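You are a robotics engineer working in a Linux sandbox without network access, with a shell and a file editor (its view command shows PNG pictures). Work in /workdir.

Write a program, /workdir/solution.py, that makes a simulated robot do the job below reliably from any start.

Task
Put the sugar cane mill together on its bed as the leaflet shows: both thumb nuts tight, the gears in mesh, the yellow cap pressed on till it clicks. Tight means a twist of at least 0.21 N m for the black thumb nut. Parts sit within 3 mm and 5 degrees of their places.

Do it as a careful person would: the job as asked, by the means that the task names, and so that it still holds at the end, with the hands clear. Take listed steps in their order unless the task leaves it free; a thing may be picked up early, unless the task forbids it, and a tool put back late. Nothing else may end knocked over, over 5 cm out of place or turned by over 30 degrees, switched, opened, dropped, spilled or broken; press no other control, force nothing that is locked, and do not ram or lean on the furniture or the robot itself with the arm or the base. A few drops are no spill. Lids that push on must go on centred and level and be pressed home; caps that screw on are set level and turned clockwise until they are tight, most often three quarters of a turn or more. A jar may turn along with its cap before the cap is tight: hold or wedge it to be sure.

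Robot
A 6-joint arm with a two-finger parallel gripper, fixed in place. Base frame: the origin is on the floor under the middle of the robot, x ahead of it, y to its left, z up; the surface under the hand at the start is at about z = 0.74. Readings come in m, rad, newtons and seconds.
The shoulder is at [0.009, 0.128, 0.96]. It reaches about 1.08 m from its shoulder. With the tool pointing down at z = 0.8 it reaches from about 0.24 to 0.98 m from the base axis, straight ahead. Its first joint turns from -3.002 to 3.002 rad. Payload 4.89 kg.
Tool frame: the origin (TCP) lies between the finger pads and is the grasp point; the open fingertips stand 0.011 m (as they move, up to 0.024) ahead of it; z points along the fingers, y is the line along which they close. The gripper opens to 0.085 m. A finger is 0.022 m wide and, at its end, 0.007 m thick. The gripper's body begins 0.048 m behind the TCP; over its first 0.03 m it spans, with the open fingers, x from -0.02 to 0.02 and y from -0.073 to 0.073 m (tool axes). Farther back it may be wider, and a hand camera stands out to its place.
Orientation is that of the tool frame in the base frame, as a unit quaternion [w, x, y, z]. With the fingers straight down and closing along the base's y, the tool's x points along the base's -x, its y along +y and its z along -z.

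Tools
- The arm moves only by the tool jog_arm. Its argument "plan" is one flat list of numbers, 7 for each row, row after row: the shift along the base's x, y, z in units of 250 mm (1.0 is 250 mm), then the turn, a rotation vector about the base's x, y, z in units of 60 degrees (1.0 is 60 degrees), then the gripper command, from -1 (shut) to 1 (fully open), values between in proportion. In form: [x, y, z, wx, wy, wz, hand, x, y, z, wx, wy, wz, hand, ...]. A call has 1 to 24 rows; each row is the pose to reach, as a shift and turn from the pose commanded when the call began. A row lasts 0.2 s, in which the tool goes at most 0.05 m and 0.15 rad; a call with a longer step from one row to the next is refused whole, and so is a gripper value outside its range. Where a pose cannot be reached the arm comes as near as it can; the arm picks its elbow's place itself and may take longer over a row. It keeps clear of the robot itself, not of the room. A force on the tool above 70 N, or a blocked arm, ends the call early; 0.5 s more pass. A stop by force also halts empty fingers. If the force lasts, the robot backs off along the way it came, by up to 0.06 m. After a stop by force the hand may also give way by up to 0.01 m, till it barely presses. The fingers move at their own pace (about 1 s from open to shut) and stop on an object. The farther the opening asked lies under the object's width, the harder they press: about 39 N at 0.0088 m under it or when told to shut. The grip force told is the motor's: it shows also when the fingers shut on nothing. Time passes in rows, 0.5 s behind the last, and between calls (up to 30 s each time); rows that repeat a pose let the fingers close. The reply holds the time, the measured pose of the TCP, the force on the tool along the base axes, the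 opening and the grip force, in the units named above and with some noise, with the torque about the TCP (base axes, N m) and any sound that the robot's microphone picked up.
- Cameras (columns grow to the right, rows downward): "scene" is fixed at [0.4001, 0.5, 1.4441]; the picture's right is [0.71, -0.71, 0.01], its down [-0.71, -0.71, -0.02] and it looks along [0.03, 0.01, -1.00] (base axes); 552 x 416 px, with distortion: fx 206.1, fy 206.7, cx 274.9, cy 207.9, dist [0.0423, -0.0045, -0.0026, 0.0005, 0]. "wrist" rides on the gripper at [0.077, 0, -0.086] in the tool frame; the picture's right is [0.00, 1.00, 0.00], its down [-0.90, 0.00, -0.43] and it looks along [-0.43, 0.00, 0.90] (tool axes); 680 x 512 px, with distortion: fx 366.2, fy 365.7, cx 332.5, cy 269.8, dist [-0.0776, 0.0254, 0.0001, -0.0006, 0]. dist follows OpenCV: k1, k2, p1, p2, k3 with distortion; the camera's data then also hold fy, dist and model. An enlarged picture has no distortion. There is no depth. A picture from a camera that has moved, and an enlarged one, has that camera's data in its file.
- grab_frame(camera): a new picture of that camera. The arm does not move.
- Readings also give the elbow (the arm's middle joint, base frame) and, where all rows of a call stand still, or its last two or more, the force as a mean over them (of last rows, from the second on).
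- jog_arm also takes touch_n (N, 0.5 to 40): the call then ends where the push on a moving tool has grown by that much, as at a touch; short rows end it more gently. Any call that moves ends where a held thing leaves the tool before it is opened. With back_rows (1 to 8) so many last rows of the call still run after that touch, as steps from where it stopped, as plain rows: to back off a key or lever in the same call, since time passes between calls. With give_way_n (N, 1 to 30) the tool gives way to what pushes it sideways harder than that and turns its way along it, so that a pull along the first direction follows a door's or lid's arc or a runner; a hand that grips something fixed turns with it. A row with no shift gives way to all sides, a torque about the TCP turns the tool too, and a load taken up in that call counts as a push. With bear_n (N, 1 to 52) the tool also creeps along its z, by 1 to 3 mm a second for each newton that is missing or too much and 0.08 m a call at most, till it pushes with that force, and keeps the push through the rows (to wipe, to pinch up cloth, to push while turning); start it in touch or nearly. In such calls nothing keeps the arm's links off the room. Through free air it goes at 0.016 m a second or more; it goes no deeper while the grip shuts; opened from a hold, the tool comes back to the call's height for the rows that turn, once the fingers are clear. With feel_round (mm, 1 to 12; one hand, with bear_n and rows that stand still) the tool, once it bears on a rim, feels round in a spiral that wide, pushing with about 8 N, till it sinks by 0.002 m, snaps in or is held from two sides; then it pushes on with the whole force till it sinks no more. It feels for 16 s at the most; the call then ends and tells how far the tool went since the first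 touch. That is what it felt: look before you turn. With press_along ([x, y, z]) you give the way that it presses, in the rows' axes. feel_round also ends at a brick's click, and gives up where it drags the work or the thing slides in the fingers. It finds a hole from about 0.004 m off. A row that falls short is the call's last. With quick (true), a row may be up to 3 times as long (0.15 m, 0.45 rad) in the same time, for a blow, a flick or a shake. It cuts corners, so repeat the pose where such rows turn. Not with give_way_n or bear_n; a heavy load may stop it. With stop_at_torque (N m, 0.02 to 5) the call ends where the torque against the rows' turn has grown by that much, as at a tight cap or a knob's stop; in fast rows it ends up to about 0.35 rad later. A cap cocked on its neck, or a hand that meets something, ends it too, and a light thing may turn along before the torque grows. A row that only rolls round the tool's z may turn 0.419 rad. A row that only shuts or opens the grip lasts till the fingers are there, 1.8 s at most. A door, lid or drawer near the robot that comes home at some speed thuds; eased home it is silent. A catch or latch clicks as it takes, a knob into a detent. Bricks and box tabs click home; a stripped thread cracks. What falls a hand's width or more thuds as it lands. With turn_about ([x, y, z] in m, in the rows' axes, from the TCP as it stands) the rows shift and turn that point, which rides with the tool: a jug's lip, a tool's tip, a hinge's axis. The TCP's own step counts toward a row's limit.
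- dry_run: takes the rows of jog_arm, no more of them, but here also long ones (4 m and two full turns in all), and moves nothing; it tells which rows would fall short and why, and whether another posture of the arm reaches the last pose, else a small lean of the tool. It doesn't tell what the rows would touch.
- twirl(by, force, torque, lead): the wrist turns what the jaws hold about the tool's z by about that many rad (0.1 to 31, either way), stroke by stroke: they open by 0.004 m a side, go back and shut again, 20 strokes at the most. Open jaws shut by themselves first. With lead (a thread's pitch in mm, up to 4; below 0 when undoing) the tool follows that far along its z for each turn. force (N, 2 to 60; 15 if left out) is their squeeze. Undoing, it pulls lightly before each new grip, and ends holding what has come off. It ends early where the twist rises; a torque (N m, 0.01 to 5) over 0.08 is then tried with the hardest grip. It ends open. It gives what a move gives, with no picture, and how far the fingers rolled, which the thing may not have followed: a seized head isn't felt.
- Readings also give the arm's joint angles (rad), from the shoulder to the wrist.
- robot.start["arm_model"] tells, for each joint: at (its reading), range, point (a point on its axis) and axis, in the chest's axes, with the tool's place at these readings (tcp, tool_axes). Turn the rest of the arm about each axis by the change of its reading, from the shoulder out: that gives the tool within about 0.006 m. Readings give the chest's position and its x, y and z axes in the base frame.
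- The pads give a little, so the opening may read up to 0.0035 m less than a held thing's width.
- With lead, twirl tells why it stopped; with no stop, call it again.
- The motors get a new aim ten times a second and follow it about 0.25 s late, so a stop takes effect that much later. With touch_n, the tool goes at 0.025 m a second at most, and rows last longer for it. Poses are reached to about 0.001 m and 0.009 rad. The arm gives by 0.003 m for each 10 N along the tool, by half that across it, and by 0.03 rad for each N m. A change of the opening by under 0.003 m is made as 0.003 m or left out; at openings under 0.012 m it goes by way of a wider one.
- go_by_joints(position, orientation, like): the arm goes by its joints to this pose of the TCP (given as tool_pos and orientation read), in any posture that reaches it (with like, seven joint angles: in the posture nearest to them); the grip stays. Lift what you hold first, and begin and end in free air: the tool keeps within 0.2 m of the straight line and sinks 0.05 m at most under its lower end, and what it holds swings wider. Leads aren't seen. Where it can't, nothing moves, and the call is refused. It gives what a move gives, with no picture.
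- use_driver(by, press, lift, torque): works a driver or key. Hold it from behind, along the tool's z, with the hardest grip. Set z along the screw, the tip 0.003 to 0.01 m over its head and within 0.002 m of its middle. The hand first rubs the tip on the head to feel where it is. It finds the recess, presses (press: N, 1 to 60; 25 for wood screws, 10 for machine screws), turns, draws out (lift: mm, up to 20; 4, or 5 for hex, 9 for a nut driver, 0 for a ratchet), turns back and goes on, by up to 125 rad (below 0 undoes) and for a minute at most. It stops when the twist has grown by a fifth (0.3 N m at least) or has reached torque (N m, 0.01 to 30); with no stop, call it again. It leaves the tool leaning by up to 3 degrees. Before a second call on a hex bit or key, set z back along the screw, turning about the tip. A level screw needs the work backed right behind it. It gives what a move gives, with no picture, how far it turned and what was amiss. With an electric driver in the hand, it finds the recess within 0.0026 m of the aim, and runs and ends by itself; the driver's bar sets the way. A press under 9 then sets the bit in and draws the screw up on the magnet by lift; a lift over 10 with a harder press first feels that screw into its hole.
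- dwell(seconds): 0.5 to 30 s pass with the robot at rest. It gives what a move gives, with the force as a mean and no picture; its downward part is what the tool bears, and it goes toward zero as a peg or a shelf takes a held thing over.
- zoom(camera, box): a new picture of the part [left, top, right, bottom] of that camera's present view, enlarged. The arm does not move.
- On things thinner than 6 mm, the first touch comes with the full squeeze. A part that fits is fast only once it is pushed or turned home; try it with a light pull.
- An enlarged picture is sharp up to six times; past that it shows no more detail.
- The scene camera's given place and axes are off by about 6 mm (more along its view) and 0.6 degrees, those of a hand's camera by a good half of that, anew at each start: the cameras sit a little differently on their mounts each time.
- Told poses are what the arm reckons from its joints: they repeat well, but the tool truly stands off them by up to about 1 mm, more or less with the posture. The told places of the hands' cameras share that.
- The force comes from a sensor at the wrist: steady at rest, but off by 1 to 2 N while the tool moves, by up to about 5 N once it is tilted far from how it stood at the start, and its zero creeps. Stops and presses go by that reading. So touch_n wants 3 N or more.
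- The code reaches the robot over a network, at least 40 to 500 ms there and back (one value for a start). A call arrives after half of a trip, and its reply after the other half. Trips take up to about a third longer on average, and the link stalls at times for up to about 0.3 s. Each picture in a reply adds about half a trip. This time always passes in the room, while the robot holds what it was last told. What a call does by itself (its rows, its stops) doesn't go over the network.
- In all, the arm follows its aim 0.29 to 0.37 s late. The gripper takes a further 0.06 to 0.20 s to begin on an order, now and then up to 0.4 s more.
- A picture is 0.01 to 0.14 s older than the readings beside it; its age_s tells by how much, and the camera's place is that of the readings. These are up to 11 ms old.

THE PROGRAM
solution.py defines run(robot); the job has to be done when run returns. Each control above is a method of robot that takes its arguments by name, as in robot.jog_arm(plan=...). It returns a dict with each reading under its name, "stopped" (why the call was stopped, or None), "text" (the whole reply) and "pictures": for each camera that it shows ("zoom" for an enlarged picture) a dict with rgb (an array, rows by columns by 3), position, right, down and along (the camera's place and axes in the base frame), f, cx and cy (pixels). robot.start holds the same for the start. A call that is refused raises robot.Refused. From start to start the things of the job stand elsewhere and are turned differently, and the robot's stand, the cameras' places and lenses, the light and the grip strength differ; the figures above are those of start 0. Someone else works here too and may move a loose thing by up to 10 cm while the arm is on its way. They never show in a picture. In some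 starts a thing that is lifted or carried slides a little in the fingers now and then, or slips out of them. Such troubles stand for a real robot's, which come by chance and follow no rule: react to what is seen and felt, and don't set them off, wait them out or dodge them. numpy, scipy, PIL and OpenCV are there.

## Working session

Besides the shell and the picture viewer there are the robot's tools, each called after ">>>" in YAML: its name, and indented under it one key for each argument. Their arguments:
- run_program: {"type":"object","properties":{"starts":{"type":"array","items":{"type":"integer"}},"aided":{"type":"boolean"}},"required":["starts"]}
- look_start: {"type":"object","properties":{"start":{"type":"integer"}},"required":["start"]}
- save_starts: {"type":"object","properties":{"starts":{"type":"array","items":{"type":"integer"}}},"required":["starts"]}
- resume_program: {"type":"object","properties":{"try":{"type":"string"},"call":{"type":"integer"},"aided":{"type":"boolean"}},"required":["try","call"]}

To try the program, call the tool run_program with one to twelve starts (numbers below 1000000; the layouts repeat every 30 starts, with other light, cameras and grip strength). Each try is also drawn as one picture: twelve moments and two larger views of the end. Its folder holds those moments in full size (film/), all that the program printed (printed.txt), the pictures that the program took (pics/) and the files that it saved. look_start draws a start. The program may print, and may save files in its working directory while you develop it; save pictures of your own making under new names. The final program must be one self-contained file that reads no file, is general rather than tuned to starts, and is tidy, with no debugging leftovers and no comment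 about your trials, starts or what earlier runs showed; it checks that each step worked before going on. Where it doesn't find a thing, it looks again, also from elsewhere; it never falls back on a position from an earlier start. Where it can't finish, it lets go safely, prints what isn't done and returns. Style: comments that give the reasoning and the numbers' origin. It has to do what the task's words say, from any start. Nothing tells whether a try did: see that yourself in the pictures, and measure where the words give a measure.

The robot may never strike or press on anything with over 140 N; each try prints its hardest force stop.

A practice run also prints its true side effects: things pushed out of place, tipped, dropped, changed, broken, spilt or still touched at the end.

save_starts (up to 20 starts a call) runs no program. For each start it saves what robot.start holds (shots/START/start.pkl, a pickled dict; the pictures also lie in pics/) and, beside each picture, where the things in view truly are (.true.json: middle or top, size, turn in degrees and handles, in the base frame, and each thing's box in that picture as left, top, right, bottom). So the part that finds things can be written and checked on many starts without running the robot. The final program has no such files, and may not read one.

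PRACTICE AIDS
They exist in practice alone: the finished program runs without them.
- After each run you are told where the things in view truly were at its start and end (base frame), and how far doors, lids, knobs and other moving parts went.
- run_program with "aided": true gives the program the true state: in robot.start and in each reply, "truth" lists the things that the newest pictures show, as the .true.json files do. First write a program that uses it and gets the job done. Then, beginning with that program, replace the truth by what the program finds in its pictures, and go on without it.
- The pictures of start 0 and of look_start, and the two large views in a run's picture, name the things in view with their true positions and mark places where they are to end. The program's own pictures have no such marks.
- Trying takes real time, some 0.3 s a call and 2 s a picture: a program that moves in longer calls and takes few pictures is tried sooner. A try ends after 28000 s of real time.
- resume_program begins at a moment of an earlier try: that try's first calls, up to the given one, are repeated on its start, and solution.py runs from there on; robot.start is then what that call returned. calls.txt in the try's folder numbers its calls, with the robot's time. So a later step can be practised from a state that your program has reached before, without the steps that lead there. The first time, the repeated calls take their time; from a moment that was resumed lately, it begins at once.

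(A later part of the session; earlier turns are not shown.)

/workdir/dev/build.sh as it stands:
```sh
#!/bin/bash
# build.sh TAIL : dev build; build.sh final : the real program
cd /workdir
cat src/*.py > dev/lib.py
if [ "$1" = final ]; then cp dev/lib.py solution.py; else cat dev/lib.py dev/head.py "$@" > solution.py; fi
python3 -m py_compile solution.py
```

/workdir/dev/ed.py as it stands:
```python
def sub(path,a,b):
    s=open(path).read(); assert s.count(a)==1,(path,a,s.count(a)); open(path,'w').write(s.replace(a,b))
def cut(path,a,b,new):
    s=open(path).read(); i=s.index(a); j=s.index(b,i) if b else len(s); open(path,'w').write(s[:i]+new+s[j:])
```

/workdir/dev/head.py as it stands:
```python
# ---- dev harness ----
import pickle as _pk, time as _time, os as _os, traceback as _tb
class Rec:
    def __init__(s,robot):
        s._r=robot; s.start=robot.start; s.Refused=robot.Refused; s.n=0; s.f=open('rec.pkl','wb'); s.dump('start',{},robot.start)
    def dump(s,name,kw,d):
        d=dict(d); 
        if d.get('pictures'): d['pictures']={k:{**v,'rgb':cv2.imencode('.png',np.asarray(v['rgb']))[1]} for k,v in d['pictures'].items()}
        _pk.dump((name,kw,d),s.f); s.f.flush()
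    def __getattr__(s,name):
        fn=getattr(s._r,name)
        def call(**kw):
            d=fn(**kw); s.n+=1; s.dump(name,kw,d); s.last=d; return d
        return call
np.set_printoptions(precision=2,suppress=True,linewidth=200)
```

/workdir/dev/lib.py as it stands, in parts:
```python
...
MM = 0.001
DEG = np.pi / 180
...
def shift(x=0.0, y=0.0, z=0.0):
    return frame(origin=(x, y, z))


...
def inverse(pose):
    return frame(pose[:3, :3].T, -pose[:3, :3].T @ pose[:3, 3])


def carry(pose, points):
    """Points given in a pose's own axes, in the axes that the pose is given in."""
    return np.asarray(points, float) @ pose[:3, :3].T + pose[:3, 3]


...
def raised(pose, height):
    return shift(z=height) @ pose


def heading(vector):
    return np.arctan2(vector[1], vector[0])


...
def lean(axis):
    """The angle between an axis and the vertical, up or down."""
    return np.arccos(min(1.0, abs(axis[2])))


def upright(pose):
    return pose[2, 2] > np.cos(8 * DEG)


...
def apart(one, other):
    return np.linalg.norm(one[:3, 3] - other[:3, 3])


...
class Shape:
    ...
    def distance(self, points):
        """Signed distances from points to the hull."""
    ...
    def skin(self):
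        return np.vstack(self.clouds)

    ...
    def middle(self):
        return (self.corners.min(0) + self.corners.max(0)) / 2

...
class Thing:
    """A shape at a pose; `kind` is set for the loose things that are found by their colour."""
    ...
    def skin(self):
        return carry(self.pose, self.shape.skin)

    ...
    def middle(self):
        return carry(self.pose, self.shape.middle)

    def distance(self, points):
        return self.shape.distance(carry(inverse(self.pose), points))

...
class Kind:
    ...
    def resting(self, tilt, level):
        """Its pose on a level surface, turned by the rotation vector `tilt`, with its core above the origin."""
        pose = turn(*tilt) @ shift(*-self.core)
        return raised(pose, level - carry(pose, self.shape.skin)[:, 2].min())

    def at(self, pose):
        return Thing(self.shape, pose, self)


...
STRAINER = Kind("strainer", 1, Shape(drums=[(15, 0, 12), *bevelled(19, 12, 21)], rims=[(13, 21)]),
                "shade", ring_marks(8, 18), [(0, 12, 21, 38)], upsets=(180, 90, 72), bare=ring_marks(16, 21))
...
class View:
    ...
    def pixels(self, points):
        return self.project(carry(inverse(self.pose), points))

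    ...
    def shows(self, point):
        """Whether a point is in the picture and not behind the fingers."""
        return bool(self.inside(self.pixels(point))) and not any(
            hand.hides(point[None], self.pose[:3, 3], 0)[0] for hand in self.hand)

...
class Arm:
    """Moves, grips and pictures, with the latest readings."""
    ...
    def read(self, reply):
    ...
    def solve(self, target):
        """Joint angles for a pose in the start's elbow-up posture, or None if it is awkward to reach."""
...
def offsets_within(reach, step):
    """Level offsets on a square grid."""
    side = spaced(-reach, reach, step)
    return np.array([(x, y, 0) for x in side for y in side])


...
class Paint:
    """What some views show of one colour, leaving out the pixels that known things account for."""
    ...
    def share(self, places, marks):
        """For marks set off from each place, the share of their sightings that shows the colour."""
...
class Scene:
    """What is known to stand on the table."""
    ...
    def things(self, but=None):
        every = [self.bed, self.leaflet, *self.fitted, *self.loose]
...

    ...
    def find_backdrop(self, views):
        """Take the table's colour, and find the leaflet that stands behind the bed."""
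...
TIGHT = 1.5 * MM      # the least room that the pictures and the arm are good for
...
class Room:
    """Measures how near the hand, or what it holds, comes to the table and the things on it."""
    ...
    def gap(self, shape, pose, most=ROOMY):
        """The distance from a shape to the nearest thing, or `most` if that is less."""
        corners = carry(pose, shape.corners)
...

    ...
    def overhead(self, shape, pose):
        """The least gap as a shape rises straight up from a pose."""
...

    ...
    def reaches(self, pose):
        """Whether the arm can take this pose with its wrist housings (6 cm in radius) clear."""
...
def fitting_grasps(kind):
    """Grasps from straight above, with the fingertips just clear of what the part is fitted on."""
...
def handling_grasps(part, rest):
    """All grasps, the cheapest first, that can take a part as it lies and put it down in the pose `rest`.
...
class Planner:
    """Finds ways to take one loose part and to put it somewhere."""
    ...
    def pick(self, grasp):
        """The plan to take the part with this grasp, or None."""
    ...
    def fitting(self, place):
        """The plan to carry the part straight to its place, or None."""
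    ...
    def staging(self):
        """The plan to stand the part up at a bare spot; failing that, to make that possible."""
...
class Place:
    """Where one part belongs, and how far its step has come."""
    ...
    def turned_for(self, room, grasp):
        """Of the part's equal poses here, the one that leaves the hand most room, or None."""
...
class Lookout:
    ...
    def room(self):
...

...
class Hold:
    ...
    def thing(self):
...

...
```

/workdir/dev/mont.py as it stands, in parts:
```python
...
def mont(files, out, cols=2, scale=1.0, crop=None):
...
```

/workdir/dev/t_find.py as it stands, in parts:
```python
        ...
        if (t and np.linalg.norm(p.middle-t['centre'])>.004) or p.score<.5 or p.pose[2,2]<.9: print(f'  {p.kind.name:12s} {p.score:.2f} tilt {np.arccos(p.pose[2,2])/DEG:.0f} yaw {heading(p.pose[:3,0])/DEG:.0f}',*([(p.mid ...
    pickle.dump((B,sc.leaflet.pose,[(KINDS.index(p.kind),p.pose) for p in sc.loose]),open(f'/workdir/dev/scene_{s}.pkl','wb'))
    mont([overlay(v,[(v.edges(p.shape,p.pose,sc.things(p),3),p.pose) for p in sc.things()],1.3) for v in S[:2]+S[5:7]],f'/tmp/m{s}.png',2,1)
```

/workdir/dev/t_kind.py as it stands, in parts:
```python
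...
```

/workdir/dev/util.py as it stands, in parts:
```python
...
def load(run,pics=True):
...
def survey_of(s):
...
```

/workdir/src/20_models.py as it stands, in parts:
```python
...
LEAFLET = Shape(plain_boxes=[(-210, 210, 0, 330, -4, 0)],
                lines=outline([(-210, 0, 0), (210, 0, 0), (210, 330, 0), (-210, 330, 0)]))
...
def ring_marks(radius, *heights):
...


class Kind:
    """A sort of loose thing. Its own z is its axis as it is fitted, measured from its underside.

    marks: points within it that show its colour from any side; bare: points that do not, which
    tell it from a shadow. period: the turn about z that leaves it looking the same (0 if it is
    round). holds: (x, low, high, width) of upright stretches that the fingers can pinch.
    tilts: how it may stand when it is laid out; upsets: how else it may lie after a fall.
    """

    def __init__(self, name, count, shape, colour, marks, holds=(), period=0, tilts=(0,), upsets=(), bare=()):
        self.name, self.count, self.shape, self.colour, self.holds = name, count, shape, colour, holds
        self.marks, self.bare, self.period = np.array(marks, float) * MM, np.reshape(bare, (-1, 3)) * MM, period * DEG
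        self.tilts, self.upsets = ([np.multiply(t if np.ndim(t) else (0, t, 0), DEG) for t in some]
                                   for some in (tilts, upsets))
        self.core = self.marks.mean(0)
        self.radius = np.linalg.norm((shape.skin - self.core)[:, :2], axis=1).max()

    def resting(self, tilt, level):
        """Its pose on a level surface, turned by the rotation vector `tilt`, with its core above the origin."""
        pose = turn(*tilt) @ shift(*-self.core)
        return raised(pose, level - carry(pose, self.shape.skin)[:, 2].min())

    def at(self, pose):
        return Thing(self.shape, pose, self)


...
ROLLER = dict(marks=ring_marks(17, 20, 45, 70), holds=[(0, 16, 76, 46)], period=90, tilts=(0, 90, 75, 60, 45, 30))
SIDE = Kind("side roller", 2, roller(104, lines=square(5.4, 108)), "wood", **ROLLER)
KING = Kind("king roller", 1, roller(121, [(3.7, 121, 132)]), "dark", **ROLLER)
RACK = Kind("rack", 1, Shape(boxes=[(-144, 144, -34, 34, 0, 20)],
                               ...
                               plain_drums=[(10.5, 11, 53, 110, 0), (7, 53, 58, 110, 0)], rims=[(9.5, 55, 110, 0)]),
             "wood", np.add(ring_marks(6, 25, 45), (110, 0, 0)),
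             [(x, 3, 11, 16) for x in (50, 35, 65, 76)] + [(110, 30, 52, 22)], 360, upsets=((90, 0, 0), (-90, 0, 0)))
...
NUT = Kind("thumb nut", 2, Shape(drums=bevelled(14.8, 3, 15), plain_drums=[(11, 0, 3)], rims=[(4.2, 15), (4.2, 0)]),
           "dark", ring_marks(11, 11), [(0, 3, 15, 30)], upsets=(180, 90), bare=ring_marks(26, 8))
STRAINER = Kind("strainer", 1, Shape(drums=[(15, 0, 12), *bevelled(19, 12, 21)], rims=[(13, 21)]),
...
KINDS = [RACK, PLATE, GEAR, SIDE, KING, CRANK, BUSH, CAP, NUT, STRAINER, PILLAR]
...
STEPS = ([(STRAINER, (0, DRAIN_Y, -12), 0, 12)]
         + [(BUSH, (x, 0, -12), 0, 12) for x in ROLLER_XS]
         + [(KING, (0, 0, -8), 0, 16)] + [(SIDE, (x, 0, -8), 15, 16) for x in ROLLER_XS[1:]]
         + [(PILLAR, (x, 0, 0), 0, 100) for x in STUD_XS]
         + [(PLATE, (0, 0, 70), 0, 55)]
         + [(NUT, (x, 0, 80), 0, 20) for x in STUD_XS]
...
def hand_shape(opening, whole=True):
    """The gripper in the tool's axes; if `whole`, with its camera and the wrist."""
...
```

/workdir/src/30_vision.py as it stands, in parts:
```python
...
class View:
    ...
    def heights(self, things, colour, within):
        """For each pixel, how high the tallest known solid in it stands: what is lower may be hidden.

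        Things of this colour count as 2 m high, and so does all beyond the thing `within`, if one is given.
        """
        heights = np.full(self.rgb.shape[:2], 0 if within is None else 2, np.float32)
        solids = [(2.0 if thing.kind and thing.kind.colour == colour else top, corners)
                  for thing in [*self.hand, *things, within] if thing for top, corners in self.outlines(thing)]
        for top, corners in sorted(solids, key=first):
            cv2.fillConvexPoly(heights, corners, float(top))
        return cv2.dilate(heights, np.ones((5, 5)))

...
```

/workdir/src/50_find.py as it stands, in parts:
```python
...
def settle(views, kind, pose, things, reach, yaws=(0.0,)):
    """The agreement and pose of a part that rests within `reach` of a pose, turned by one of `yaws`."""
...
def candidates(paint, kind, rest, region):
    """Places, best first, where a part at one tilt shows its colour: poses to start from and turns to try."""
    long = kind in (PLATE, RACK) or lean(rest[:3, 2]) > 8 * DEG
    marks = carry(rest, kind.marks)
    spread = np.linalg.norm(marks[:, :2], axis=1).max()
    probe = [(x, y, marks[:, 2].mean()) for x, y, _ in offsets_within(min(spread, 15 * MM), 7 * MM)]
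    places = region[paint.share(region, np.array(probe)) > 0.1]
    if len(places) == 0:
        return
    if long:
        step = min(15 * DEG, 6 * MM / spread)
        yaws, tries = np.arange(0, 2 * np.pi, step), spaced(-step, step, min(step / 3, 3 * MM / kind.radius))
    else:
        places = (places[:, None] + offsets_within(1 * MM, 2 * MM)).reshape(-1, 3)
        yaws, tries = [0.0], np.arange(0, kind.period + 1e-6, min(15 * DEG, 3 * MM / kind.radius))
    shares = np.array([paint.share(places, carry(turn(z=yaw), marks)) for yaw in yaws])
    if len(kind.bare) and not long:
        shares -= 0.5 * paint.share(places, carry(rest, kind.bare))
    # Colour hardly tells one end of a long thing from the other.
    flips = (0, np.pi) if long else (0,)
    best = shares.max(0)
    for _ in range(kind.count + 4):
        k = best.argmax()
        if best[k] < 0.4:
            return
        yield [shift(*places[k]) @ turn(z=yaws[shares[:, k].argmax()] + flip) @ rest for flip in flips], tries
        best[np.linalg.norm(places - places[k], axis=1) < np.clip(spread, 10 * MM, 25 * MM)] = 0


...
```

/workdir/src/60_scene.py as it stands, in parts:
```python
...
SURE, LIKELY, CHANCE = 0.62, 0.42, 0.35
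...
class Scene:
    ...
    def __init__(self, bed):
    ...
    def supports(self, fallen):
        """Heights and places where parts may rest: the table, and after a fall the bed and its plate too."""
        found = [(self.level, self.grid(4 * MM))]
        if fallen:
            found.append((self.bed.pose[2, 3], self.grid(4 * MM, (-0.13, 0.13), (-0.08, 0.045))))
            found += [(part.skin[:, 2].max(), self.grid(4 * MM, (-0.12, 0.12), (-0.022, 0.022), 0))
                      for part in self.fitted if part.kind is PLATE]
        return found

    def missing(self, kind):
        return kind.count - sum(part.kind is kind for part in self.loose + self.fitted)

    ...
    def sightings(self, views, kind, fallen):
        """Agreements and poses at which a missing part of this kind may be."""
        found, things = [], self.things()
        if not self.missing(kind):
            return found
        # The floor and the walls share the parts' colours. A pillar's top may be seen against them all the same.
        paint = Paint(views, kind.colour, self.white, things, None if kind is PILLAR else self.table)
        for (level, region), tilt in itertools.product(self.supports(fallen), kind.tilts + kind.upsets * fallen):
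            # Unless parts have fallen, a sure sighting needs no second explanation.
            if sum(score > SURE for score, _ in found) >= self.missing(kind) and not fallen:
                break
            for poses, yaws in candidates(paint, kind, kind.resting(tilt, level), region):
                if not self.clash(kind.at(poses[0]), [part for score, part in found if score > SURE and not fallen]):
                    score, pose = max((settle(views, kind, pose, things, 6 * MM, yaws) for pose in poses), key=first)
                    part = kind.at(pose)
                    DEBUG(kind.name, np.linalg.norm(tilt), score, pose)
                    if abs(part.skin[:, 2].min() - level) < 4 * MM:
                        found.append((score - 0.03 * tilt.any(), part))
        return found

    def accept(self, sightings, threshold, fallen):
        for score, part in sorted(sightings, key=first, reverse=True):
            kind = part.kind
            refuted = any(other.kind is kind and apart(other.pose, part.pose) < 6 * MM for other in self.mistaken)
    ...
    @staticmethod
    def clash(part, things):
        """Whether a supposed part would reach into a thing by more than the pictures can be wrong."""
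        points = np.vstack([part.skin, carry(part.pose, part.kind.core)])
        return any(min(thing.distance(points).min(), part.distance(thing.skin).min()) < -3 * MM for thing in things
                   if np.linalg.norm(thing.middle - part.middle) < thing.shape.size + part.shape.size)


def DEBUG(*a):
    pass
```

View /tmp/a.png

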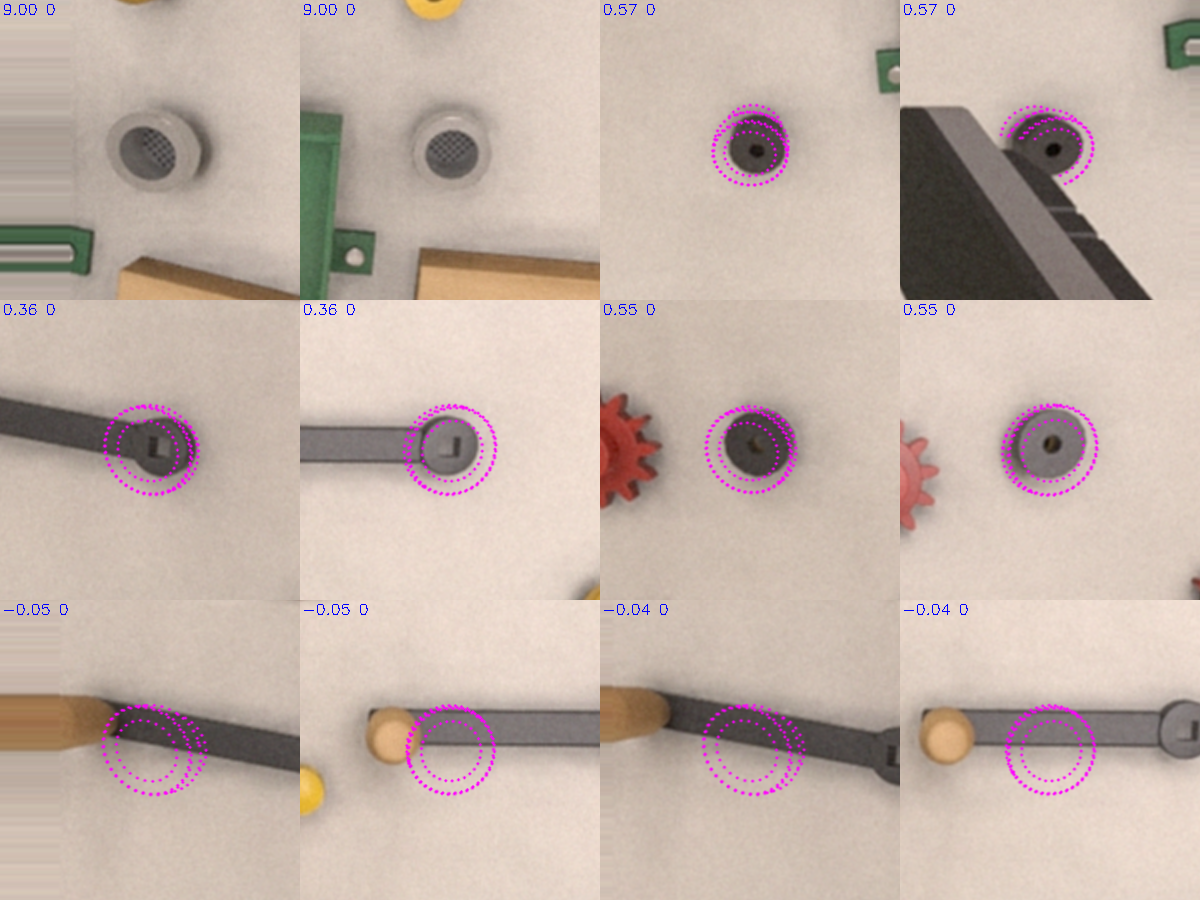

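```bash
cd /workdir; cat > /tmp/e.py <<'EOF'
import sys; sys.path.insert(0,'/workdir/dev')
from ed import *
P='/workdir/src/60_scene.py'
cut(P,'            # Unless parts have fallen, a sure','        return found\n\n    def accept','''            # Unless parts have fallen, a sure sighting needs no second explanation.
            sure = [part for score, part in found if score > SURE and not fallen]
            if len(sure) >= self.missing(kind):
                break
            # A first guess from colour alone may be 6 mm out.
            guesses = ((poses, yaws) for poses, yaws in candidates(paint, kind, kind.resting(tilt, level), region)
                       if not all(self.clash(kind.at(pose), things + sure, 6 * MM) for pose in poses))
            for poses, yaws in itertools.islice(guesses, kind.count + 4):
                score, pose = max((settle(views, kind, pose, things, 6 * MM, yaws) for pose in poses), key=first)
                part = kind.at(pose)
                DEBUG(kind.name, np.linalg.norm(tilt), score, pose)
                if abs(part.skin[:, 2].min() - level) < 4 * MM:
                    found.append((score - 0.03 * tilt.any(), part))
                    sure += [part] * bool(score > SURE and not fallen)
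''')
cut(P,'    def clash(','\n\ndef DEBUG','''    def clash(part, things, depth=3 * MM):
        """Whether a supposed part would reach into a thing by more than the pictures can be wrong."""
        points = np.vstack([part.skin, carry(part.pose, part.kind.core)])
        return any(min(thing.distance(points).min(), part.distance(thing.skin).min()) < -depth for thing in things
                   if np.linalg.norm(thing.middle - part.middle) < thing.shape.size + part.shape.size)
''')
sub('/workdir/src/50_find.py','for _ in range(kind.count + 4):','for _ in range(30):')
EOF
python3 /tmp/e.py; dev/build.sh final; cd dev; (OMP_NUM_THREADS=1 timeout 560 python3 -u t_find.py 0 1 3 4 5 6 7 8 9 > /tmp/f1.txt 2>&1 &) ; OMP_NUM_THREADS=1 timeout 560 python3 -u t_find.py 10 11 12 13 14 15 16 17 19 > /tmp/f2.txt 2>&1; sleep 15; cat /tmp/f1.txt /tmp/f2.txt | grep -v "^  gear"
```

```text
== start 0 2.5 50.3 missing [] doubt ['pillar 0.69', 'side roller 0.60'] True
  side roller  0.60 tilt 46 yaw -47 [-2.39  1.49 -0.78] 46 35.0
== start 1 2.8 49.9 missing [] doubt ['side roller 0.69', 'king roller 0.70', 'pillar 0.63', 'pillar 0.62', 'side roller 0.58'] True
  side roller  0.58 tilt 89 yaw 47 [-3.04 -1.39 -0.82] 90 137.0
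== start 3 2.7 15.4 missing [] doubt ['side roller 0.67', 'king roller 0.68', 'pillar 0.67', 'pillar 0.56'] True
== start 4 2.4 49.4 missing [] doubt ['crank 0.64', 'pillar 0.58', 'pillar 0.53', 'king roller 0.41'] True
  king roller  0.41 tilt 90 yaw 151 [ 1.11 -0.66  0.35] 90 -70.0
== start 5 2.2 45.9 missing ['strainer'] doubt ['side roller 0.68', 'side roller 0.66', 'pillar 0.62', 'king roller 0.55', 'pillar 0.52'] True
  king roller  0.55 tilt 90 yaw 176 [-0.53 -0.93 -0.93] 90 -93.0
== start 6 3.4 17.8 missing [] doubt ['king roller 0.67', 'crank 0.65', 'strainer 0.67', 'pillar 0.60', 'pillar 0.56'] True
== start 7 2.8 18.2 missing [] doubt ['side roller 0.69', 'king roller 0.70', 'bush 0.64', 'pillar 0.66', 'strainer 0.61', 'pillar 0.57'] True
== start 8 3.2 17.6 missing ['strainer'] doubt ['king roller 0.67', 'pillar 0.66'] True
== start 9 2.8 42.2 missing ['strainer', 'pillar'] doubt ['pillar 0.70', 'side roller 0.59'] True
  side roller  0.59 tilt 89 yaw 42 [-1.54  1.02 -0.77] 90 133.0
== start 10 3.0 50.0 missing [] doubt ['side roller 0.44'] True
  side roller  0.44 tilt 90 yaw 139 [2.9  2.08 0.76] 90 -52.0
== start 11 2.9 42.1 missing [] doubt ['side roller 0.59', 'pillar 0.61'] True
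  side roller  0.59 tilt 89 yaw 39 [-1.69 -1.38  0.27] 90 130.0
== start 12 2.5 15.8 missing [] doubt ['strainer 0.65', 'pillar 0.67', 'pillar 0.58'] True
  strainer     0.65 tilt 0 yaw -0 [-4.55 -7.2   0.53] 0 158.0
== start 13 2.6 16.9 missing [] doubt ['side roller 0.70', 'king roller 0.68', 'pillar 0.66', 'pillar 0.65'] True
== start 14 2.7 32.7 missing [] doubt ['pillar 0.69', 'king roller 0.46'] True
  king roller  0.46 tilt 91 yaw 41 [ 0.55  1.06 -0.29] 90 131.0
== start 15 2.0 38.6 missing [] doubt ['pillar 0.67', 'pillar 0.64', 'king roller 0.62'] True
== start 16 3.0 81.8 missing [] doubt ['pillar 0.63', 'side roller 0.45', 'king roller 0.60'] True
  side roller  0.45 tilt 71 yaw -34 [-2.92 -0.41  0.19] 72 -137.0
  king roller  0.60 tilt 90 yaw 147 [-0.85 -1.77  0.22] 90 56.0
== start 17 2.6 16.3 missing [] doubt ['king roller 0.69'] True
== start 19 2.5 44.5 missing [] doubt ['side roller 0.67', 'king roller 0.68', 'pillar 0.69', 'pillar 0.69', 'side roller 0.56'] True
  side roller  0.56 tilt 89 yaw 24 [-0.19 -1.77  0.97] 90 137.0
```

```bash
cd /workdir/dev; OMP_NUM_THREADS=1 python3 t_kind.py 8 str | tail -7; cat > /tmp/t.py <<'EOF'
import sys; sys.path.insert(0,'/workdir/dev')
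from t_find import *
ims=[]
for s in (5,8,9,12):
    S,B,V=survey_of(s); sc=Scene(B); sc.find_backdrop(S)
    t=[t for v in V for t in (v.truth or []) if t['name']=='juice strainer'][0]; c=np.array(t['centre'])+(0,0,.008)
    paint=Paint(S,'shade',sc.white,sc.things(),sc.table); rest=STRAINER.resting(np.zeros(3),sc.level)
    pl=c*(1,1,0)+offsets_within(.002,.001)
    print(s,paint.share(pl,carry(rest,STRAINER.marks)).max(),paint.share(pl,carry(rest,STRAINER.bare)).min())
    for v in [v for v in S if v.shows(c)][:2]:
        for im in (v.rgb[...,::-1].copy(),np.dstack([v.paint('shade',sc.white)*255]*3).astype(np.uint8)):
            ims.append(cv2.resize(cv2.getRectSubPix(im,(80,80),tuple(map(float,v.pixels(c)))),None,fx=3,fy=3))
mont(ims,'/tmp/b.png',4,1)
EOF
OMP_NUM_THREADS=1 python3 /tmp/t.py
```

```text
thumb nut 0.8 0
9 0 [-182.71  -67.82  -16.54] [0. 0. 1.] -0.0005426971708375472
0.57 0 [220.07  30.47 -15.85] [ 0. -0.  1.] 0.0001493886842308667
0.36 0 [  32.35 -200.84  -15.98] [-0.  0.  1.] 1.4586353127676865e-05
0.55 0 [ 285.57 -186.19  -16.07] [-0. -0.  1.] -7.349182587079728e-05
-0.05 0 [ 113.26 -200.89  -16.01] [-0. -0.  1.] -1.5246816990499568e-05
-0.04 0 [  92.87 -199.15  -15.99] [-0. -0.  1.] 8.679107829978605e-06
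5 0.6153024832407633 0.003953309264034033
8 0.6918572187423706 0.05975954132512785
9 0.6152319220396189 0.09508204808494505
12 0.7999569416046143 0.09372100830078126
```

View /tmp/b.png

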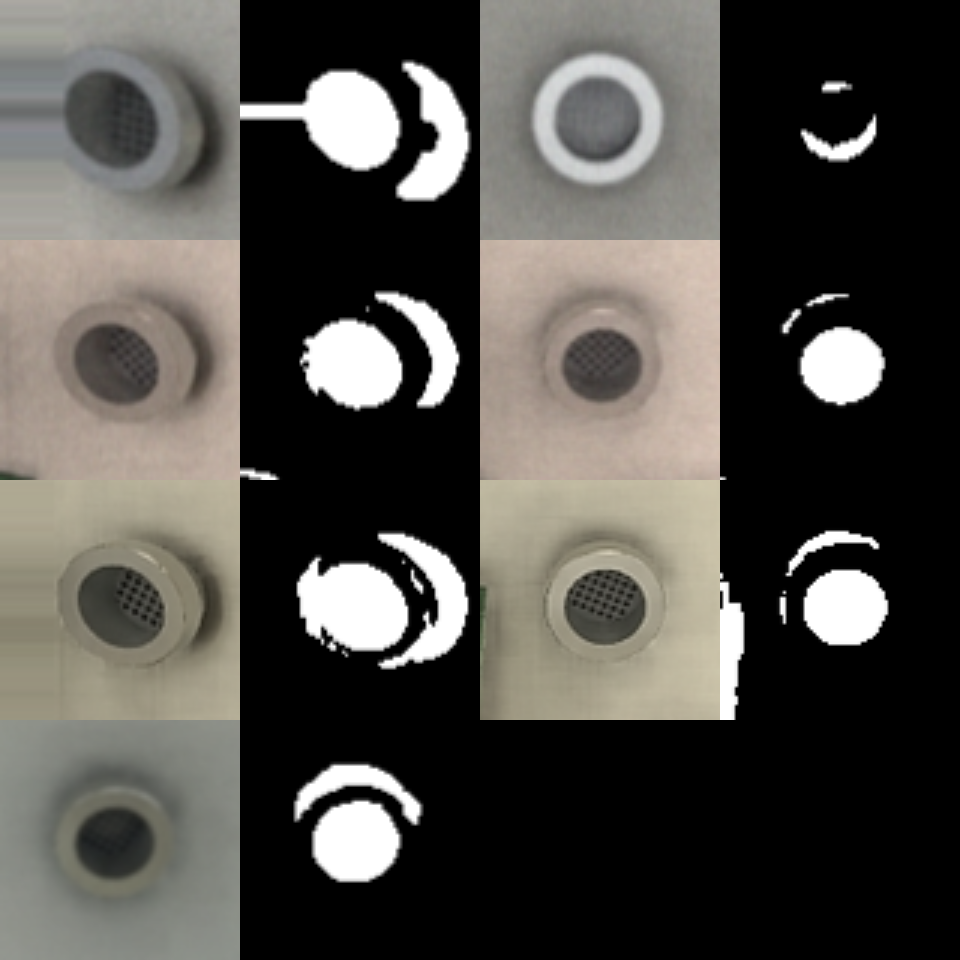

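```bash
cd /workdir; cat > /tmp/e.py <<'EOF'
import sys; sys.path.insert(0,'/workdir/dev')
from ed import *
P='/workdir/src/20_models.py'
sub(P,'''    def __init__(self, name, count, shape, colour, marks, holds=(), period=0, tilts=(0,), upsets=(), bare=()):
        self.name, self.count, self.shape, self.colour, self.holds = name, count, shape, colour, holds
''','''    def __init__(self, name, count, shape, colours, marks, holds=(), period=0, tilts=(0,), upsets=(), bare=()):
        self.name, self.count, self.shape, self.colours, self.holds = name, count, shape, colours.split(), holds
''')
sub(P,'''    marks: points within it that show its colour from any side; bare: points that do not, which
    tell it from a shadow.''','''    marks: points within it that show the first of its colours from any side; bare: points that do
    not, which tell it from a shadow.''')
sub(P,'"dark", **ROLLER','"dark shade", **ROLLER')
sub(P,'"wood", np.add(','"wood dark shade", np.add(')
sub(P,'"dark", ring_marks(11, 11)','"dark shade", ring_marks(11, 11)')
sub('/workdir/src/30_vision.py','thing.kind.colour == colour','colour in thing.kind.colours')
P='/workdir/src/60_scene.py'
sub(P,'kind.colour,','kind.colours[0],')
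EOF
python3 /tmp/e.py; dev/build.sh final; cd dev; (OMP_NUM_THREADS=1 timeout 560 python3 -u t_find.py 5 8 13 1 > /tmp/f1.txt 2>&1 &) ; OMP_NUM_THREADS=1 timeout 560 python3 -u t_find.py 9 12 6 7 3 17 4 > /tmp/f2.txt 2>&1; sleep 5; cat /tmp/f1.txt /tmp/f2.txt | grep -v "^  gear"
cat > t_plan.py <<'EOF'
from util import *
import time,lib
class R: pass
def arm_of(s):
    run=glob.glob(f'/workdir/runs/0[01][27]_start{s}'); run=[r for r in run if '007' in r or '012' in r][0]
    f=open(run+'/rec.pkl','rb'); n,kw,d=pickle.load(f)
    for v in d['pictures'].values(): v['rgb']=cv2.imdecode(v['rgb'],1)
    r=R(); r.start=d; return Arm(r)
def goto(arm,T):
    j=arm.solve(T); assert j is not None; arm.pose=T; arm.joints=j
def desc(plan,part):
    T=part.pose@plan.grasp.tool
    return f'worth {plan.worth:.1f} lean {lean(T[:3,2])/DEG:.0f}->{lean((plan.goal@plan.grasp.tool)[:3,2])/DEG:.0f} w {plan.grasp.width*1e3:.0f} slide {np.linalg.norm(plan.slide)*1e3:.0f} lifts {plan.grasp.lifts} up {upright(plan.goal)}'
for s in map(int,sys.argv[1:]):
    B,L,parts=pickle.load(open(f'/workdir/dev/scene_{s}.pkl','rb')); arm=arm_of(s)
    sc=Scene(B); sc.leaflet=Thing(LEAFLET,L); sc.loose=[KINDS[k].at(p) for k,p in parts]; print('== start',s); t0=time.time()
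    for st in STEPS:
        place=Place(B,*st)
        for go in range(5):
            t=time.time()
            ps=sorted((p for p in sc.loose if p.kind is place.kind),key=lambda p:apart(p.pose,place.pose))
            if not ps: print('  none',place.kind.name); break
            part=next((p for p in ps if len(ps)>1 and Planner(arm,sc,p).fitting(place)),ps[0])
            nb=sorted((o for o in sc.loose if o is not part and o.kind.holds and part.distance(o.skin).min()<.05),key=lambda o:part.distance(o.skin).min())
            res=None
            for least in (TIGHT,.2*MM):
                plan=Planner(arm,sc,part,least).fitting(place)
                if plan: res=('fit',part,plan,least); break
                for o in [part]+nb:
                    plan=Planner(arm,sc,o,least).staging()
                    if plan: res=('stage',o,plan,least); break
                if res: break
            if not res: print('  STUCK',place.kind.name,round(time.time()-t,1)); sc.loose.remove(part); sc.fitted.append(place.kind.at(place.pose)); break
            what,o,plan,least=res; sc.loose.remove(o); g=plan.grasp
            goto(arm,shift(*plan.slide)@o.pose@g.tool)
            end=raised(plan.goal,(place.mouth if what=='fit' else 0)+.015)@g.tool
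            route=Room(arm,sc.things(),sc.level).route(end,[(hand_shape(round(g.width,3)),np.eye(4)),(o.shape,inverse(g.tool))],.012)
            if what=='stage' or plan.worth<3 or plan.slide.any() or route is None or time.time()-t>5: print('  ',place.kind.name,what,o.kind.name,desc(plan,o),'least',least,'route',route and [round((p[2,3]-sc.level)*1e3) for p in route],'t',round(time.time()-t,1))
            if what=='fit': sc.fitted.append(o.kind.at(plan.goal)); break
            sc.loose.append(o.kind.at(plan.goal))
    print('   total',round(time.time()-t0))
EOF
OMP_NUM_THREADS=1 timeout 300 python3 -u t_plan.py 3 0 
```

```text
== start 5 2.8 39.2 missing [] doubt ['side roller 0.67', 'side roller 0.65', 'pillar 0.62', 'king roller 0.55', 'pillar 0.52'] True
  king roller  0.55 tilt 90 yaw 176 [-0.53 -0.94 -0.94] 90 -93.0
== start 8 2.4 12.7 missing [] doubt ['side roller 0.70', 'king roller 0.68', 'pillar 0.66'] True
== start 13 2.2 15.3 missing [] doubt ['side roller 0.70', 'king roller 0.67', 'pillar 0.67', 'pillar 0.65'] True
== start 1 2.4 42.6 missing [] doubt ['side roller 0.68', 'king roller 0.70', 'pillar 0.63', 'pillar 0.62', 'side roller 0.57'] True
  side roller  0.57 tilt 89 yaw 47 [-3.04 -1.37 -0.82] 90 137.0
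== start 9 2.5 38.9 missing ['pillar'] doubt ['pillar 0.69', 'side roller 0.58'] True
  side roller  0.58 tilt 89 yaw 42 [-1.51  1.01 -0.79] 90 133.0
== start 12 2.4 15.4 missing [] doubt ['strainer 0.67', 'pillar 0.67', 'pillar 0.57'] True
  strainer     0.67 tilt 0 yaw -0 [-4.79 -7.07  0.54] 0 158.0
== start 6 2.4 15.1 missing [] doubt ['king roller 0.68', 'crank 0.63', 'strainer 0.66', 'pillar 0.60', 'pillar 0.56'] True
== start 7 2.6 14.2 missing [] doubt ['side roller 0.68', 'pillar 0.66', 'strainer 0.62', 'pillar 0.57'] True
== start 3 1.9 14.6 missing [] doubt ['side roller 0.63', 'king roller 0.69', 'pillar 0.67', 'pillar 0.56'] True
== start 17 2.4 15.8 missing [] doubt ['king roller 0.69'] True
== start 4 2.3 57.5 missing [] doubt ['crank 0.63', 'pillar 0.58', 'pillar 0.54', 'king roller 0.42'] True
  king roller  0.42 tilt 90 yaw 140 [ 1.14 -0.65  0.3 ] 90 -70.0
== start 3
   total 12
== start 0
   king roller stage king roller worth 5.3 lean 20->20 w 46 slide 0 lifts True up True least 0.0015 route [134, 113, 101] t 5.6
   side roller stage side roller worth 4.6 lean 7->40 w 46 slide 0 lifts True up True least 0.0015 route [83, 71] t 0.8
   side roller stage side roller worth 5.8 lean 10->10 w 46 slide 0 lifts True up True least 0.0015 route [130, 108, 96] t 1.9
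   thumb nut stage thumb nut worth 5.3 lean 20->20 w 30 slide 0 lifts True up True least 0.0015 route [53, 44] t 3.4
   crank stage crank worth -0.1 lean 20->20 w 22 slide 130 lifts True up True least 0.0015 route None t 7.9
   total 31
```

```bash
cd /workdir/dev; (OMP_NUM_THREADS=1 timeout 570 python3 -u t_plan.py 1 4 5 6 7 8 9 10 > /tmp/p1.txt 2>&1 &) ; OMP_NUM_THREADS=1 timeout 570 python3 -u t_plan.py 11 12 13 14 15 16 17 19 > /tmp/p2.txt 2>&1; sleep 5; cat /tmp/p1.txt /tmp/p2.txt
```

```text
== start 1
   strainer stage strainer worth 5.3 lean 20->20 w 38 slide 0 lifts True up True least 0.0015 route [65, 56, 44] t 3.9
   side roller stage side roller worth 6.0 lean 1->0 w 46 slide 0 lifts True up False least 0.0015 route [76, 55, 43] t 1.8
   side roller stage side roller worth 2.7 lean 40->50 w 46 slide 0 lifts True up True least 0.0015 route [51, 82, 70] t 0.6
   thumb nut fit thumb nut worth 2.8 lean 0->0 w 30 slide 0 lifts True up True least 0.0015 route [122, 187, 175] t 0.9
   total 20
== start 4
   king roller stage king roller worth 2.6 lean 50->40 w 46 slide 0 lifts True up True least 0.0015 route [62, 85] t 0.4
   side roller stage side roller worth 5.8 lean 10->10 w 46 slide 0 lifts True up True least 0.0015 route [93, 96] t 1.8
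   pillar stage pillar worth 5.3 lean 20->20 w 22 slide 0 lifts True up True least 0.0015 route [95, 74, 62] t 5.0
   pillar stage pillar worth 5.7 lean 10->10 w 22 slide 0 lifts True up True least 0.0015 route [156, 243, 63] t 2.8
  STUCK top plate 1.4
  STUCK crank 31.2
  STUCK cap 2.2
   total 55
== start 5
   king roller stage king roller worth 4.6 lean 30->30 w 46 slide 0 lifts True up False least 0.0015 route [111, 126, 42] t 2.2
   king roller stage king roller worth 2.7 lean 40->50 w 46 slide 0 lifts True up True least 0.0015 route [63, 96, 84] t 0.5
   side roller stage side roller worth 5.8 lean 10->10 w 46 slide 0 lifts True up True least 0.0015 route [110, 89, 77] t 1.7
  STUCK top plate 1.7
  STUCK gear 4.2
   total 22
== start 6
  STUCK bush 0.4
   pillar stage pillar worth 5.3 lean 20->20 w 22 slide 0 lifts True up True least 0.0015 route [95, 74, 62] t 4.3
   crank stage crank worth 2.2 lean 0->0 w 22 slide 95 lifts True up True least 0.0015 route [86, 53] t 4.7
   total 23
== start 7
  STUCK bush 0.4
   top plate fit top plate worth 5.6 lean 0->0 w 44 slide 25 lifts True up True least 0.0015 route [144, 222, 198] t 2.0
  STUCK gear 5.3
   cap stage cap worth 5.8 lean 10->10 w 22 slide 0 lifts True up True least 0.0015 route [40, 42] t 1.3
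   total 21
== start 8
   bush stage bush worth 5.8 lean 10->10 w 28 slide 0 lifts True up True least 0.0015 route [124, 151, 43] t 2.6
   side roller stage side roller worth 5.8 lean 10->10 w 46 slide 0 lifts True up True least 0.0015 route [141, 96] t 1.3
   pillar stage pillar worth 5.3 lean 20->20 w 22 slide 0 lifts True up True least 0.0015 route [71, 62] t 4.0
   total 20
== start 9
   bush stage bush worth 4.5 lean 30->30 w 28 slide 0 lifts True up True least 0.0015 route [77, 56, 44] t 4.6
   king roller stage king roller worth 4.5 lean 30->30 w 46 slide 0 lifts True up True least 0.0015 route [95, 86] t 7.3
   side roller stage side roller worth 5.8 lean 11->10 w 46 slide 0 lifts True up False least 0.0015 route [76, 55, 43] t 1.1
   side roller stage side roller worth 2.7 lean 50->40 w 46 slide 0 lifts True up True least 0.0015 route [50, 71] t 0.4
== start 11
   strainer stage strainer worth 5.3 lean 20->20 w 38 slide 0 lifts True up True least 0.0015 route [113, 200, 44] t 4.8
   side roller stage side roller worth 6.0 lean 1->0 w 46 slide 0 lifts True up False least 0.0015 route [76, 43] t 1.4
   side roller stage side roller worth 2.7 lean 50->40 w 46 slide 0 lifts True up True least 0.0015 route [50, 71] t 0.5
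   crank stage crank worth 2.9 lean 0->0 w 22 slide 30 lifts True up True least 0.0015 route [84, 75] t 3.2
   total 24
== start 12
   thumb nut stage thumb nut worth 1.4 lean 10->10 w 30 slide 0 lifts True up True least 0.0015 route [78, 45] t 3.8
   total 16
== start 13
  STUCK bush 0.4
   king roller stage king roller worth 5.3 lean 20->20 w 46 slide 0 lifts True up True least 0.0015 route [133, 113, 101] t 5.3
   pillar stage pillar worth 4.5 lean 30->30 w 22 slide 0 lifts True up True least 0.0015 route [94, 73, 61] t 6.0
   total 24
== start 14
   king roller stage king roller worth 2.6 lean 41->50 w 46 slide 0 lifts True up True least 0.0015 route [133, 96, 84] t 0.7
   total 13
== start 15
   bush stage bush worth 5.3 lean 20->20 w 28 slide 0 lifts True up True least 0.0015 route [80, 71, 47] t 3.0
   total 17
== start 16
   strainer stage strainer worth 1.6 lean 20->20 w 38 slide 0 lifts True up True least 0.0015 route [77, 56, 44] t 4.2
   king roller stage king roller worth 4.1 lean 18->10 w 46 slide 0 lifts True up False least 0.0015 route [84, 112, 52] t 2.1
   king roller stage king roller worth 2.7 lean 50->40 w 46 slide 0 lifts True up True least 0.0015 route [50, 97, 85] t 0.5
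   side roller stage side roller worth 5.8 lean 9->10 w 46 slide 0 lifts True up False least 0.0015 route [86, 55, 43] t 2.0
   side roller stage side roller worth 2.6 lean 50->40 w 46 slide 0 lifts True up True least 0.0015 route [50, 71] t 0.5
   top plate fit top plate worth 5.4 lean 0->0 w 44 slide 25 lifts True up True least 0.0015 route [144, 210, 198] t 2.3
   total 25
== start 17
   bush stage bush worth 5.8 lean 10->10 w 28 slide 0 lifts True up True least 0.0015 route [52, 43] t 1.6
   side roller stage side roller worth 5.8 lean 10->10 w 46 slide 0 lifts True up True least 0.0015 route [110, 77] t 1.3
   pillar fit pillar worth 5.7 lean 0->0 w 22 slide 25 lifts True up True least 0.0015 route [185, 238, 226] t 2.7
   total 19
== start 19
   side roller stage side roller worth 5.8 lean 11->10 w 46 slide 0 lifts True up False least 0.0015 route [77, 55, 43] t 1.3
   side roller stage side roller worth 2.7 lean 50->40 w 46 slide 0 lifts True up True least 0.0015 route [50, 71] t 0.6
   side roller stage side roller worth 5.3 lean 20->20 w 46 slide 0 lifts True up True least 0.0015 route [177, 96] t 5.1
   pillar stage pillar worth 5.8 lean 10->10 w 22 slide 0 lifts True up True least 0.0015 route [126, 105, 93] t 3.2
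   pillar stage pillar worth 5.3 lean 20->20 w 22 slide 0 lifts True up True least 0.0015 route [71, 110, 62] t 4.7
   crank stage crank worth 2.1 lean 0->0 w 22 slide 105 lifts True up True least 0.0015 route [110, 89, 53] t 3.8
   total 32
```

```bash
cd /workdir/dev; sleep 30; tail -12 /tmp/p1.txt; python3 - <<'EOF'
import re
s=open('t_plan.py').read()
s=s.replace("if not res: print('  STUCK',place.kind.name,round(time.time()-t,1));","if not res: why(arm,sc,part,place,s); print('  STUCK',place.kind.name,round(time.time()-t,1));")
s=s.replace("for s in map(int","""def why(arm,sc,part,place,s):
    P=Planner(arm,sc,part); gs=fitting_grasps(part.kind)
    print('    at',carry(inverse(sc.bed.pose),part.middle)*1e3,'r',np.linalg.norm(part.middle[:2]-arm.foot[:2]).round(3),'slides',len(P.slides),'gap',P.room.gap(part.shape,part.pose)*1e3,'over',P.room.overhead(part.shape,part.pose)*1e3,'picks',sum(P.pick(g) is not None for g in gs),'place',place.turned_for(P.room,gs[0]) is not None,
      [(o.kind.name if o.kind else 'fix',round(part.distance(o.skin).min()*1e3,1)) for o in sc.things(part) if part.distance(o.skin).min()<.03])
    pickle.dump((sc.bed.pose,sc.leaflet.pose,[[(KINDS.index(p.kind),p.pose) for p in l] for l in (sc.loose,sc.fitted)],sc.loose.index(part)),open(f'/tmp/stuck_{s}_{part.kind.name[:3]}.pkl','wb'))
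if __name__=='__main__':
 for s in map(int""")
open('t_plan.py','w').write(s)
EOF
(OMP_NUM_THREADS=1 timeout 570 python3 -u t_plan.py 4 5 > /tmp/p1.txt 2>&1 &) ; OMP_NUM_THREADS=1 timeout 570 python3 -u t_plan.py 6 7 13 > /tmp/p2.txt 2>&1; sleep 15; cat /tmp/p1.txt /tmp/p2.txt | grep -A1 "^    at\|==" | grep -v stage
```

```text
   side roller stage side roller worth 5.8 lean 11->10 w 46 slide 0 lifts True up False least 0.0015 route [76, 55, 43] t 1.1
   side roller stage side roller worth 2.7 lean 50->40 w 46 slide 0 lifts True up True least 0.0015 route [50, 71] t 0.4
  none pillar
  STUCK top plate 1.6
   total 26
== start 10
   bush stage side roller worth 2.6 lean 50->40 w 46 slide 0 lifts True up True least 0.0015 route [50, 71] t 0.7
  STUCK bush 0.4
   side roller stage side roller worth 4.5 lean 30->30 w 46 slide 0 lifts True up True least 0.0015 route [129, 108, 96] t 6.4
  STUCK top plate 1.9
   crank stage crank worth 4.1 lean 10->10 w 16 slide 65 lifts True up True least 0.0015 route [100, 79, 43] t 4.5
   total 25
== start 4
--
    at [405.02 116.13 -28.88] r 0.919 slides 1 gap 6.0 over 6.0 picks 0 place True []
  STUCK top plate 0.9
    at [-2.01 31.17 -5.13] r 0.832 slides 5 gap 2.1001234691012773 over -1.899712419618605 picks 0 place True [('fix', np.float64(2.1)), ('strainer', np.float64(11.4)), ('bush', np.float64(10.4)), ('bush', np.float64(25.2)), ('king roller', np.float64(15.1))]
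  STUCK crank 21.8
    at [ 65.96  71.38 -26.08] r 0.858 slides 1 gap 6.0 over 6.0 picks 0 place True [('fix', np.float64(15.8))]
  STUCK cap 1.7
--
== start 5
--
    at [365.11 182.39 -29.33] r 1.029 slides 1 gap 6.0 over 6.0 picks 0 place True []
  STUCK top plate 1.7
    at [234.28 125.42 -23.06] r 0.93 slides 1 gap 6.0 over 6.0 picks 0 place True []
  STUCK gear 4.1
--
== start 6
    at [-67.24  69.86 -24.14] r 0.764 slides 0 gap -0.5185059782298711 over -4.018200611604506 picks 0 place True [('fix', np.float64(11.0)), ('bush', np.float64(-0.5))]
  STUCK bush 0.6
--
== start 7
    at [-315.39  -55.59  -23.94] r 0.53 slides 0 gap -0.5333173588618466 over -3.9928851533856773 picks 0 place True [('bush', np.float64(-0.5))]
  STUCK bush 0.7
--
    at [260.91  94.8  -23.04] r 0.967 slides 1 gap 6.0 over 6.0 picks 0 place True []
  STUCK gear 3.2
--
== start 13
    at [-289.83  -43.38  -24.42] r 0.839 slides 0 gap -0.5218725934706785 over -4.0217298584471655 picks 0 place True [('rack', np.float64(23.8)), ('bush', np.float64(-0.5))]
  STUCK bush 0.7
```

```bash
cd /workdir/dev; cat > /tmp/e.py <<'EOF'
import sys; sys.path.insert(0,'/workdir/dev')
from ed import *
P='/workdir/src/60_scene.py'
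cut(P,'        points = np.vstack([part.skin, carry','\n\ndef DEBUG','''        centres = carry(part.pose, [cloud.mean(0) for cloud in part.shape.clouds])
        return any(min(thing.distance(part.skin).min(), part.distance(thing.skin).min()) < -depth
                   or thing.distance(centres).min() < 3 * MM - depth for thing in things
                   if np.linalg.norm(thing.middle - part.middle) < thing.shape.size + part.shape.size)
''')
EOF
python3 /tmp/e.py; ./build.sh final; cat > /tmp/t.py <<'EOF'
import sys; sys.path.insert(0,'/workdir/dev')
from t_plan import *
for f in ['4_top','4_cap','4_cra','5_top','5_gea','7_gea']:
    s=int(f.split('_')[0]); B,L,(lo,fi),k=pickle.load(open(f'/tmp/stuck_{f}.pkl','rb')); arm=arm_of(s)
    sc=Scene(B); sc.leaflet=Thing(LEAFLET,L); sc.loose=[KINDS[k].at(p) for k,p in lo]; sc.fitted=[KINDS[k].at(p) for k,p in fi]; part=sc.loose[k]
    P=Planner(arm,sc,part); print(f,arm.foot,part.middle,'yaw',heading(part.pose[:3,0])/DEG,'slides',P.slides)
    for g in fitting_grasps(part.kind)[:6:2]:
        T=part.pose@g.tool; hand=hand_shape(round(g.width+7*MM,4)); h=carry(T,hand.corners)[:,2]-sc.level
        print('   ',h.min()*1e3,P.room.gap(hand,T)*1e3,arm.solve(T),arm.solve(raised(T,g.back+.03)),P.room.reaches(T))
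    gs=list(handling_grasps(part,part.kind.resting((0,0,0),sc.level))); print('  handling',len(gs),sum(P.pick(g) is not None for g in gs),[round(lean((part.pose@g.tool)[:3,2])/DEG) for g in gs[::max(1,len(gs)//15)]])
EOF
OMP_NUM_THREADS=1 python3 /tmp/t.py
```

```text
4_top [0.06 0.   0.96] [0.84 0.48 0.75] yaw -52.301709822762675 slides [array([0., 0., 0.])]
    3.0811260248551076 6.0 None None False
    3.071949051752343 6.0 None None False
    3.090302997957761 6.0 None None False
  handling 18 0 [0, 0, 0, 0, 0, 0, 0, 0, 0, 0, 0, 0, 0, 0, 0, 0, 0, 0]
4_cap [0.06 0.   0.96] [0.57 0.69 0.75] yaw -3.7621405737198675e-07 slides [array([0., 0., 0.])]
    2.530605898110494 -13.371048446422993 [0.78 1.11 0.82 1.93 1.57 0.78] [0.78 1.05 0.78 1.84 1.57 0.78] True
    2.5322233305581365 -14.451286001315234 [0.78 1.11 0.82 1.93 1.57 0.25] [0.78 1.05 0.78 1.84 1.57 0.25] True
    2.530646525187863 -10.564539707621515 [ 0.78  1.11  0.82  1.93  1.57 -0.27] [ 0.78  1.05  0.78  1.83  1.57 -0.27] True
  handling 40 0 [0, 0, 0, 0, 0, 0, 0, 0, 0, 0, 0, 0, 10, 10, 10, 10, 10, 10, 10, 10]
4_cra [0.06 0.   0.96] [0.49 0.71 0.77] yaw 58.76980771521796 slides [array([0.09, 0.05, 0.  ]), array([0.07, 0.07, 0.  ]), array([0.05, 0.09, 0.  ]), array([0.03, 0.11, 0.  ]), array([0.  , 0.14, 0.  ])]
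    3.1532034186273483 -31.97805311630261 [ 0.85  0.97  1.11  2.08  1.57 -0.17] [ 0.85  0.91  1.08  1.98  1.57 -0.17] True
    3.148970370341342 -26.824003057869376 [ 0.86  1.    1.05  2.05  1.57 -0.17] [ 0.86  0.94  1.02  1.96  1.57 -0.17] True
  handling 646 0 [0, 0, 20, 30, 0, 10, 20, 20, 30, 30, 40, 40, 50, 50, 60, 60]
5_top [0.06 0.   0.96] [ 1.   -0.42  0.74] yaw -8.062457254940155 slides [array([0., 0., 0.])]
    2.6424357846253077 6.0 None None False
    2.6525329708195766 6.0 None None False
    2.632338598431039 6.0 None None False
  handling 18 0 [0, 0, 0, 0, 0, 0, 0, 0, 0, 0, 0, 0, 0, 0, 0, 0, 0, 0]
5_gea [0.06 0.   0.96] [ 0.94 -0.28  0.75] yaw 81.85205114503577 slides [array([0., 0., 0.])]
    12.447241960668265 6.0 None None False
    12.44593427413987 6.0 None None False
    12.448320707612371 6.0 None None False
  handling 24 0 [0, 0, 0, 0, 0, 0, 0, 0, 0, 0, 0, 0, 0, 0, 0, 0, 0, 0, 0, 0, 0, 0, 0, 0]
7_gea [0.06 0.   0.96] [0.76 0.66 0.75] yaw 16.91414767729428 slides [array([0., 0., 0.])]
    12.468975417779138 6.0 None None False
    12.471089609676023 6.0 None None False
    12.47493381506204 6.0 None None False
  handling 24 0 [0, 0, 0, 0, 0, 0, 0, 0, 0, 0, 0, 0, 0, 0, 0, 0, 0, 0, 0, 0, 0, 0, 0, 0]
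```

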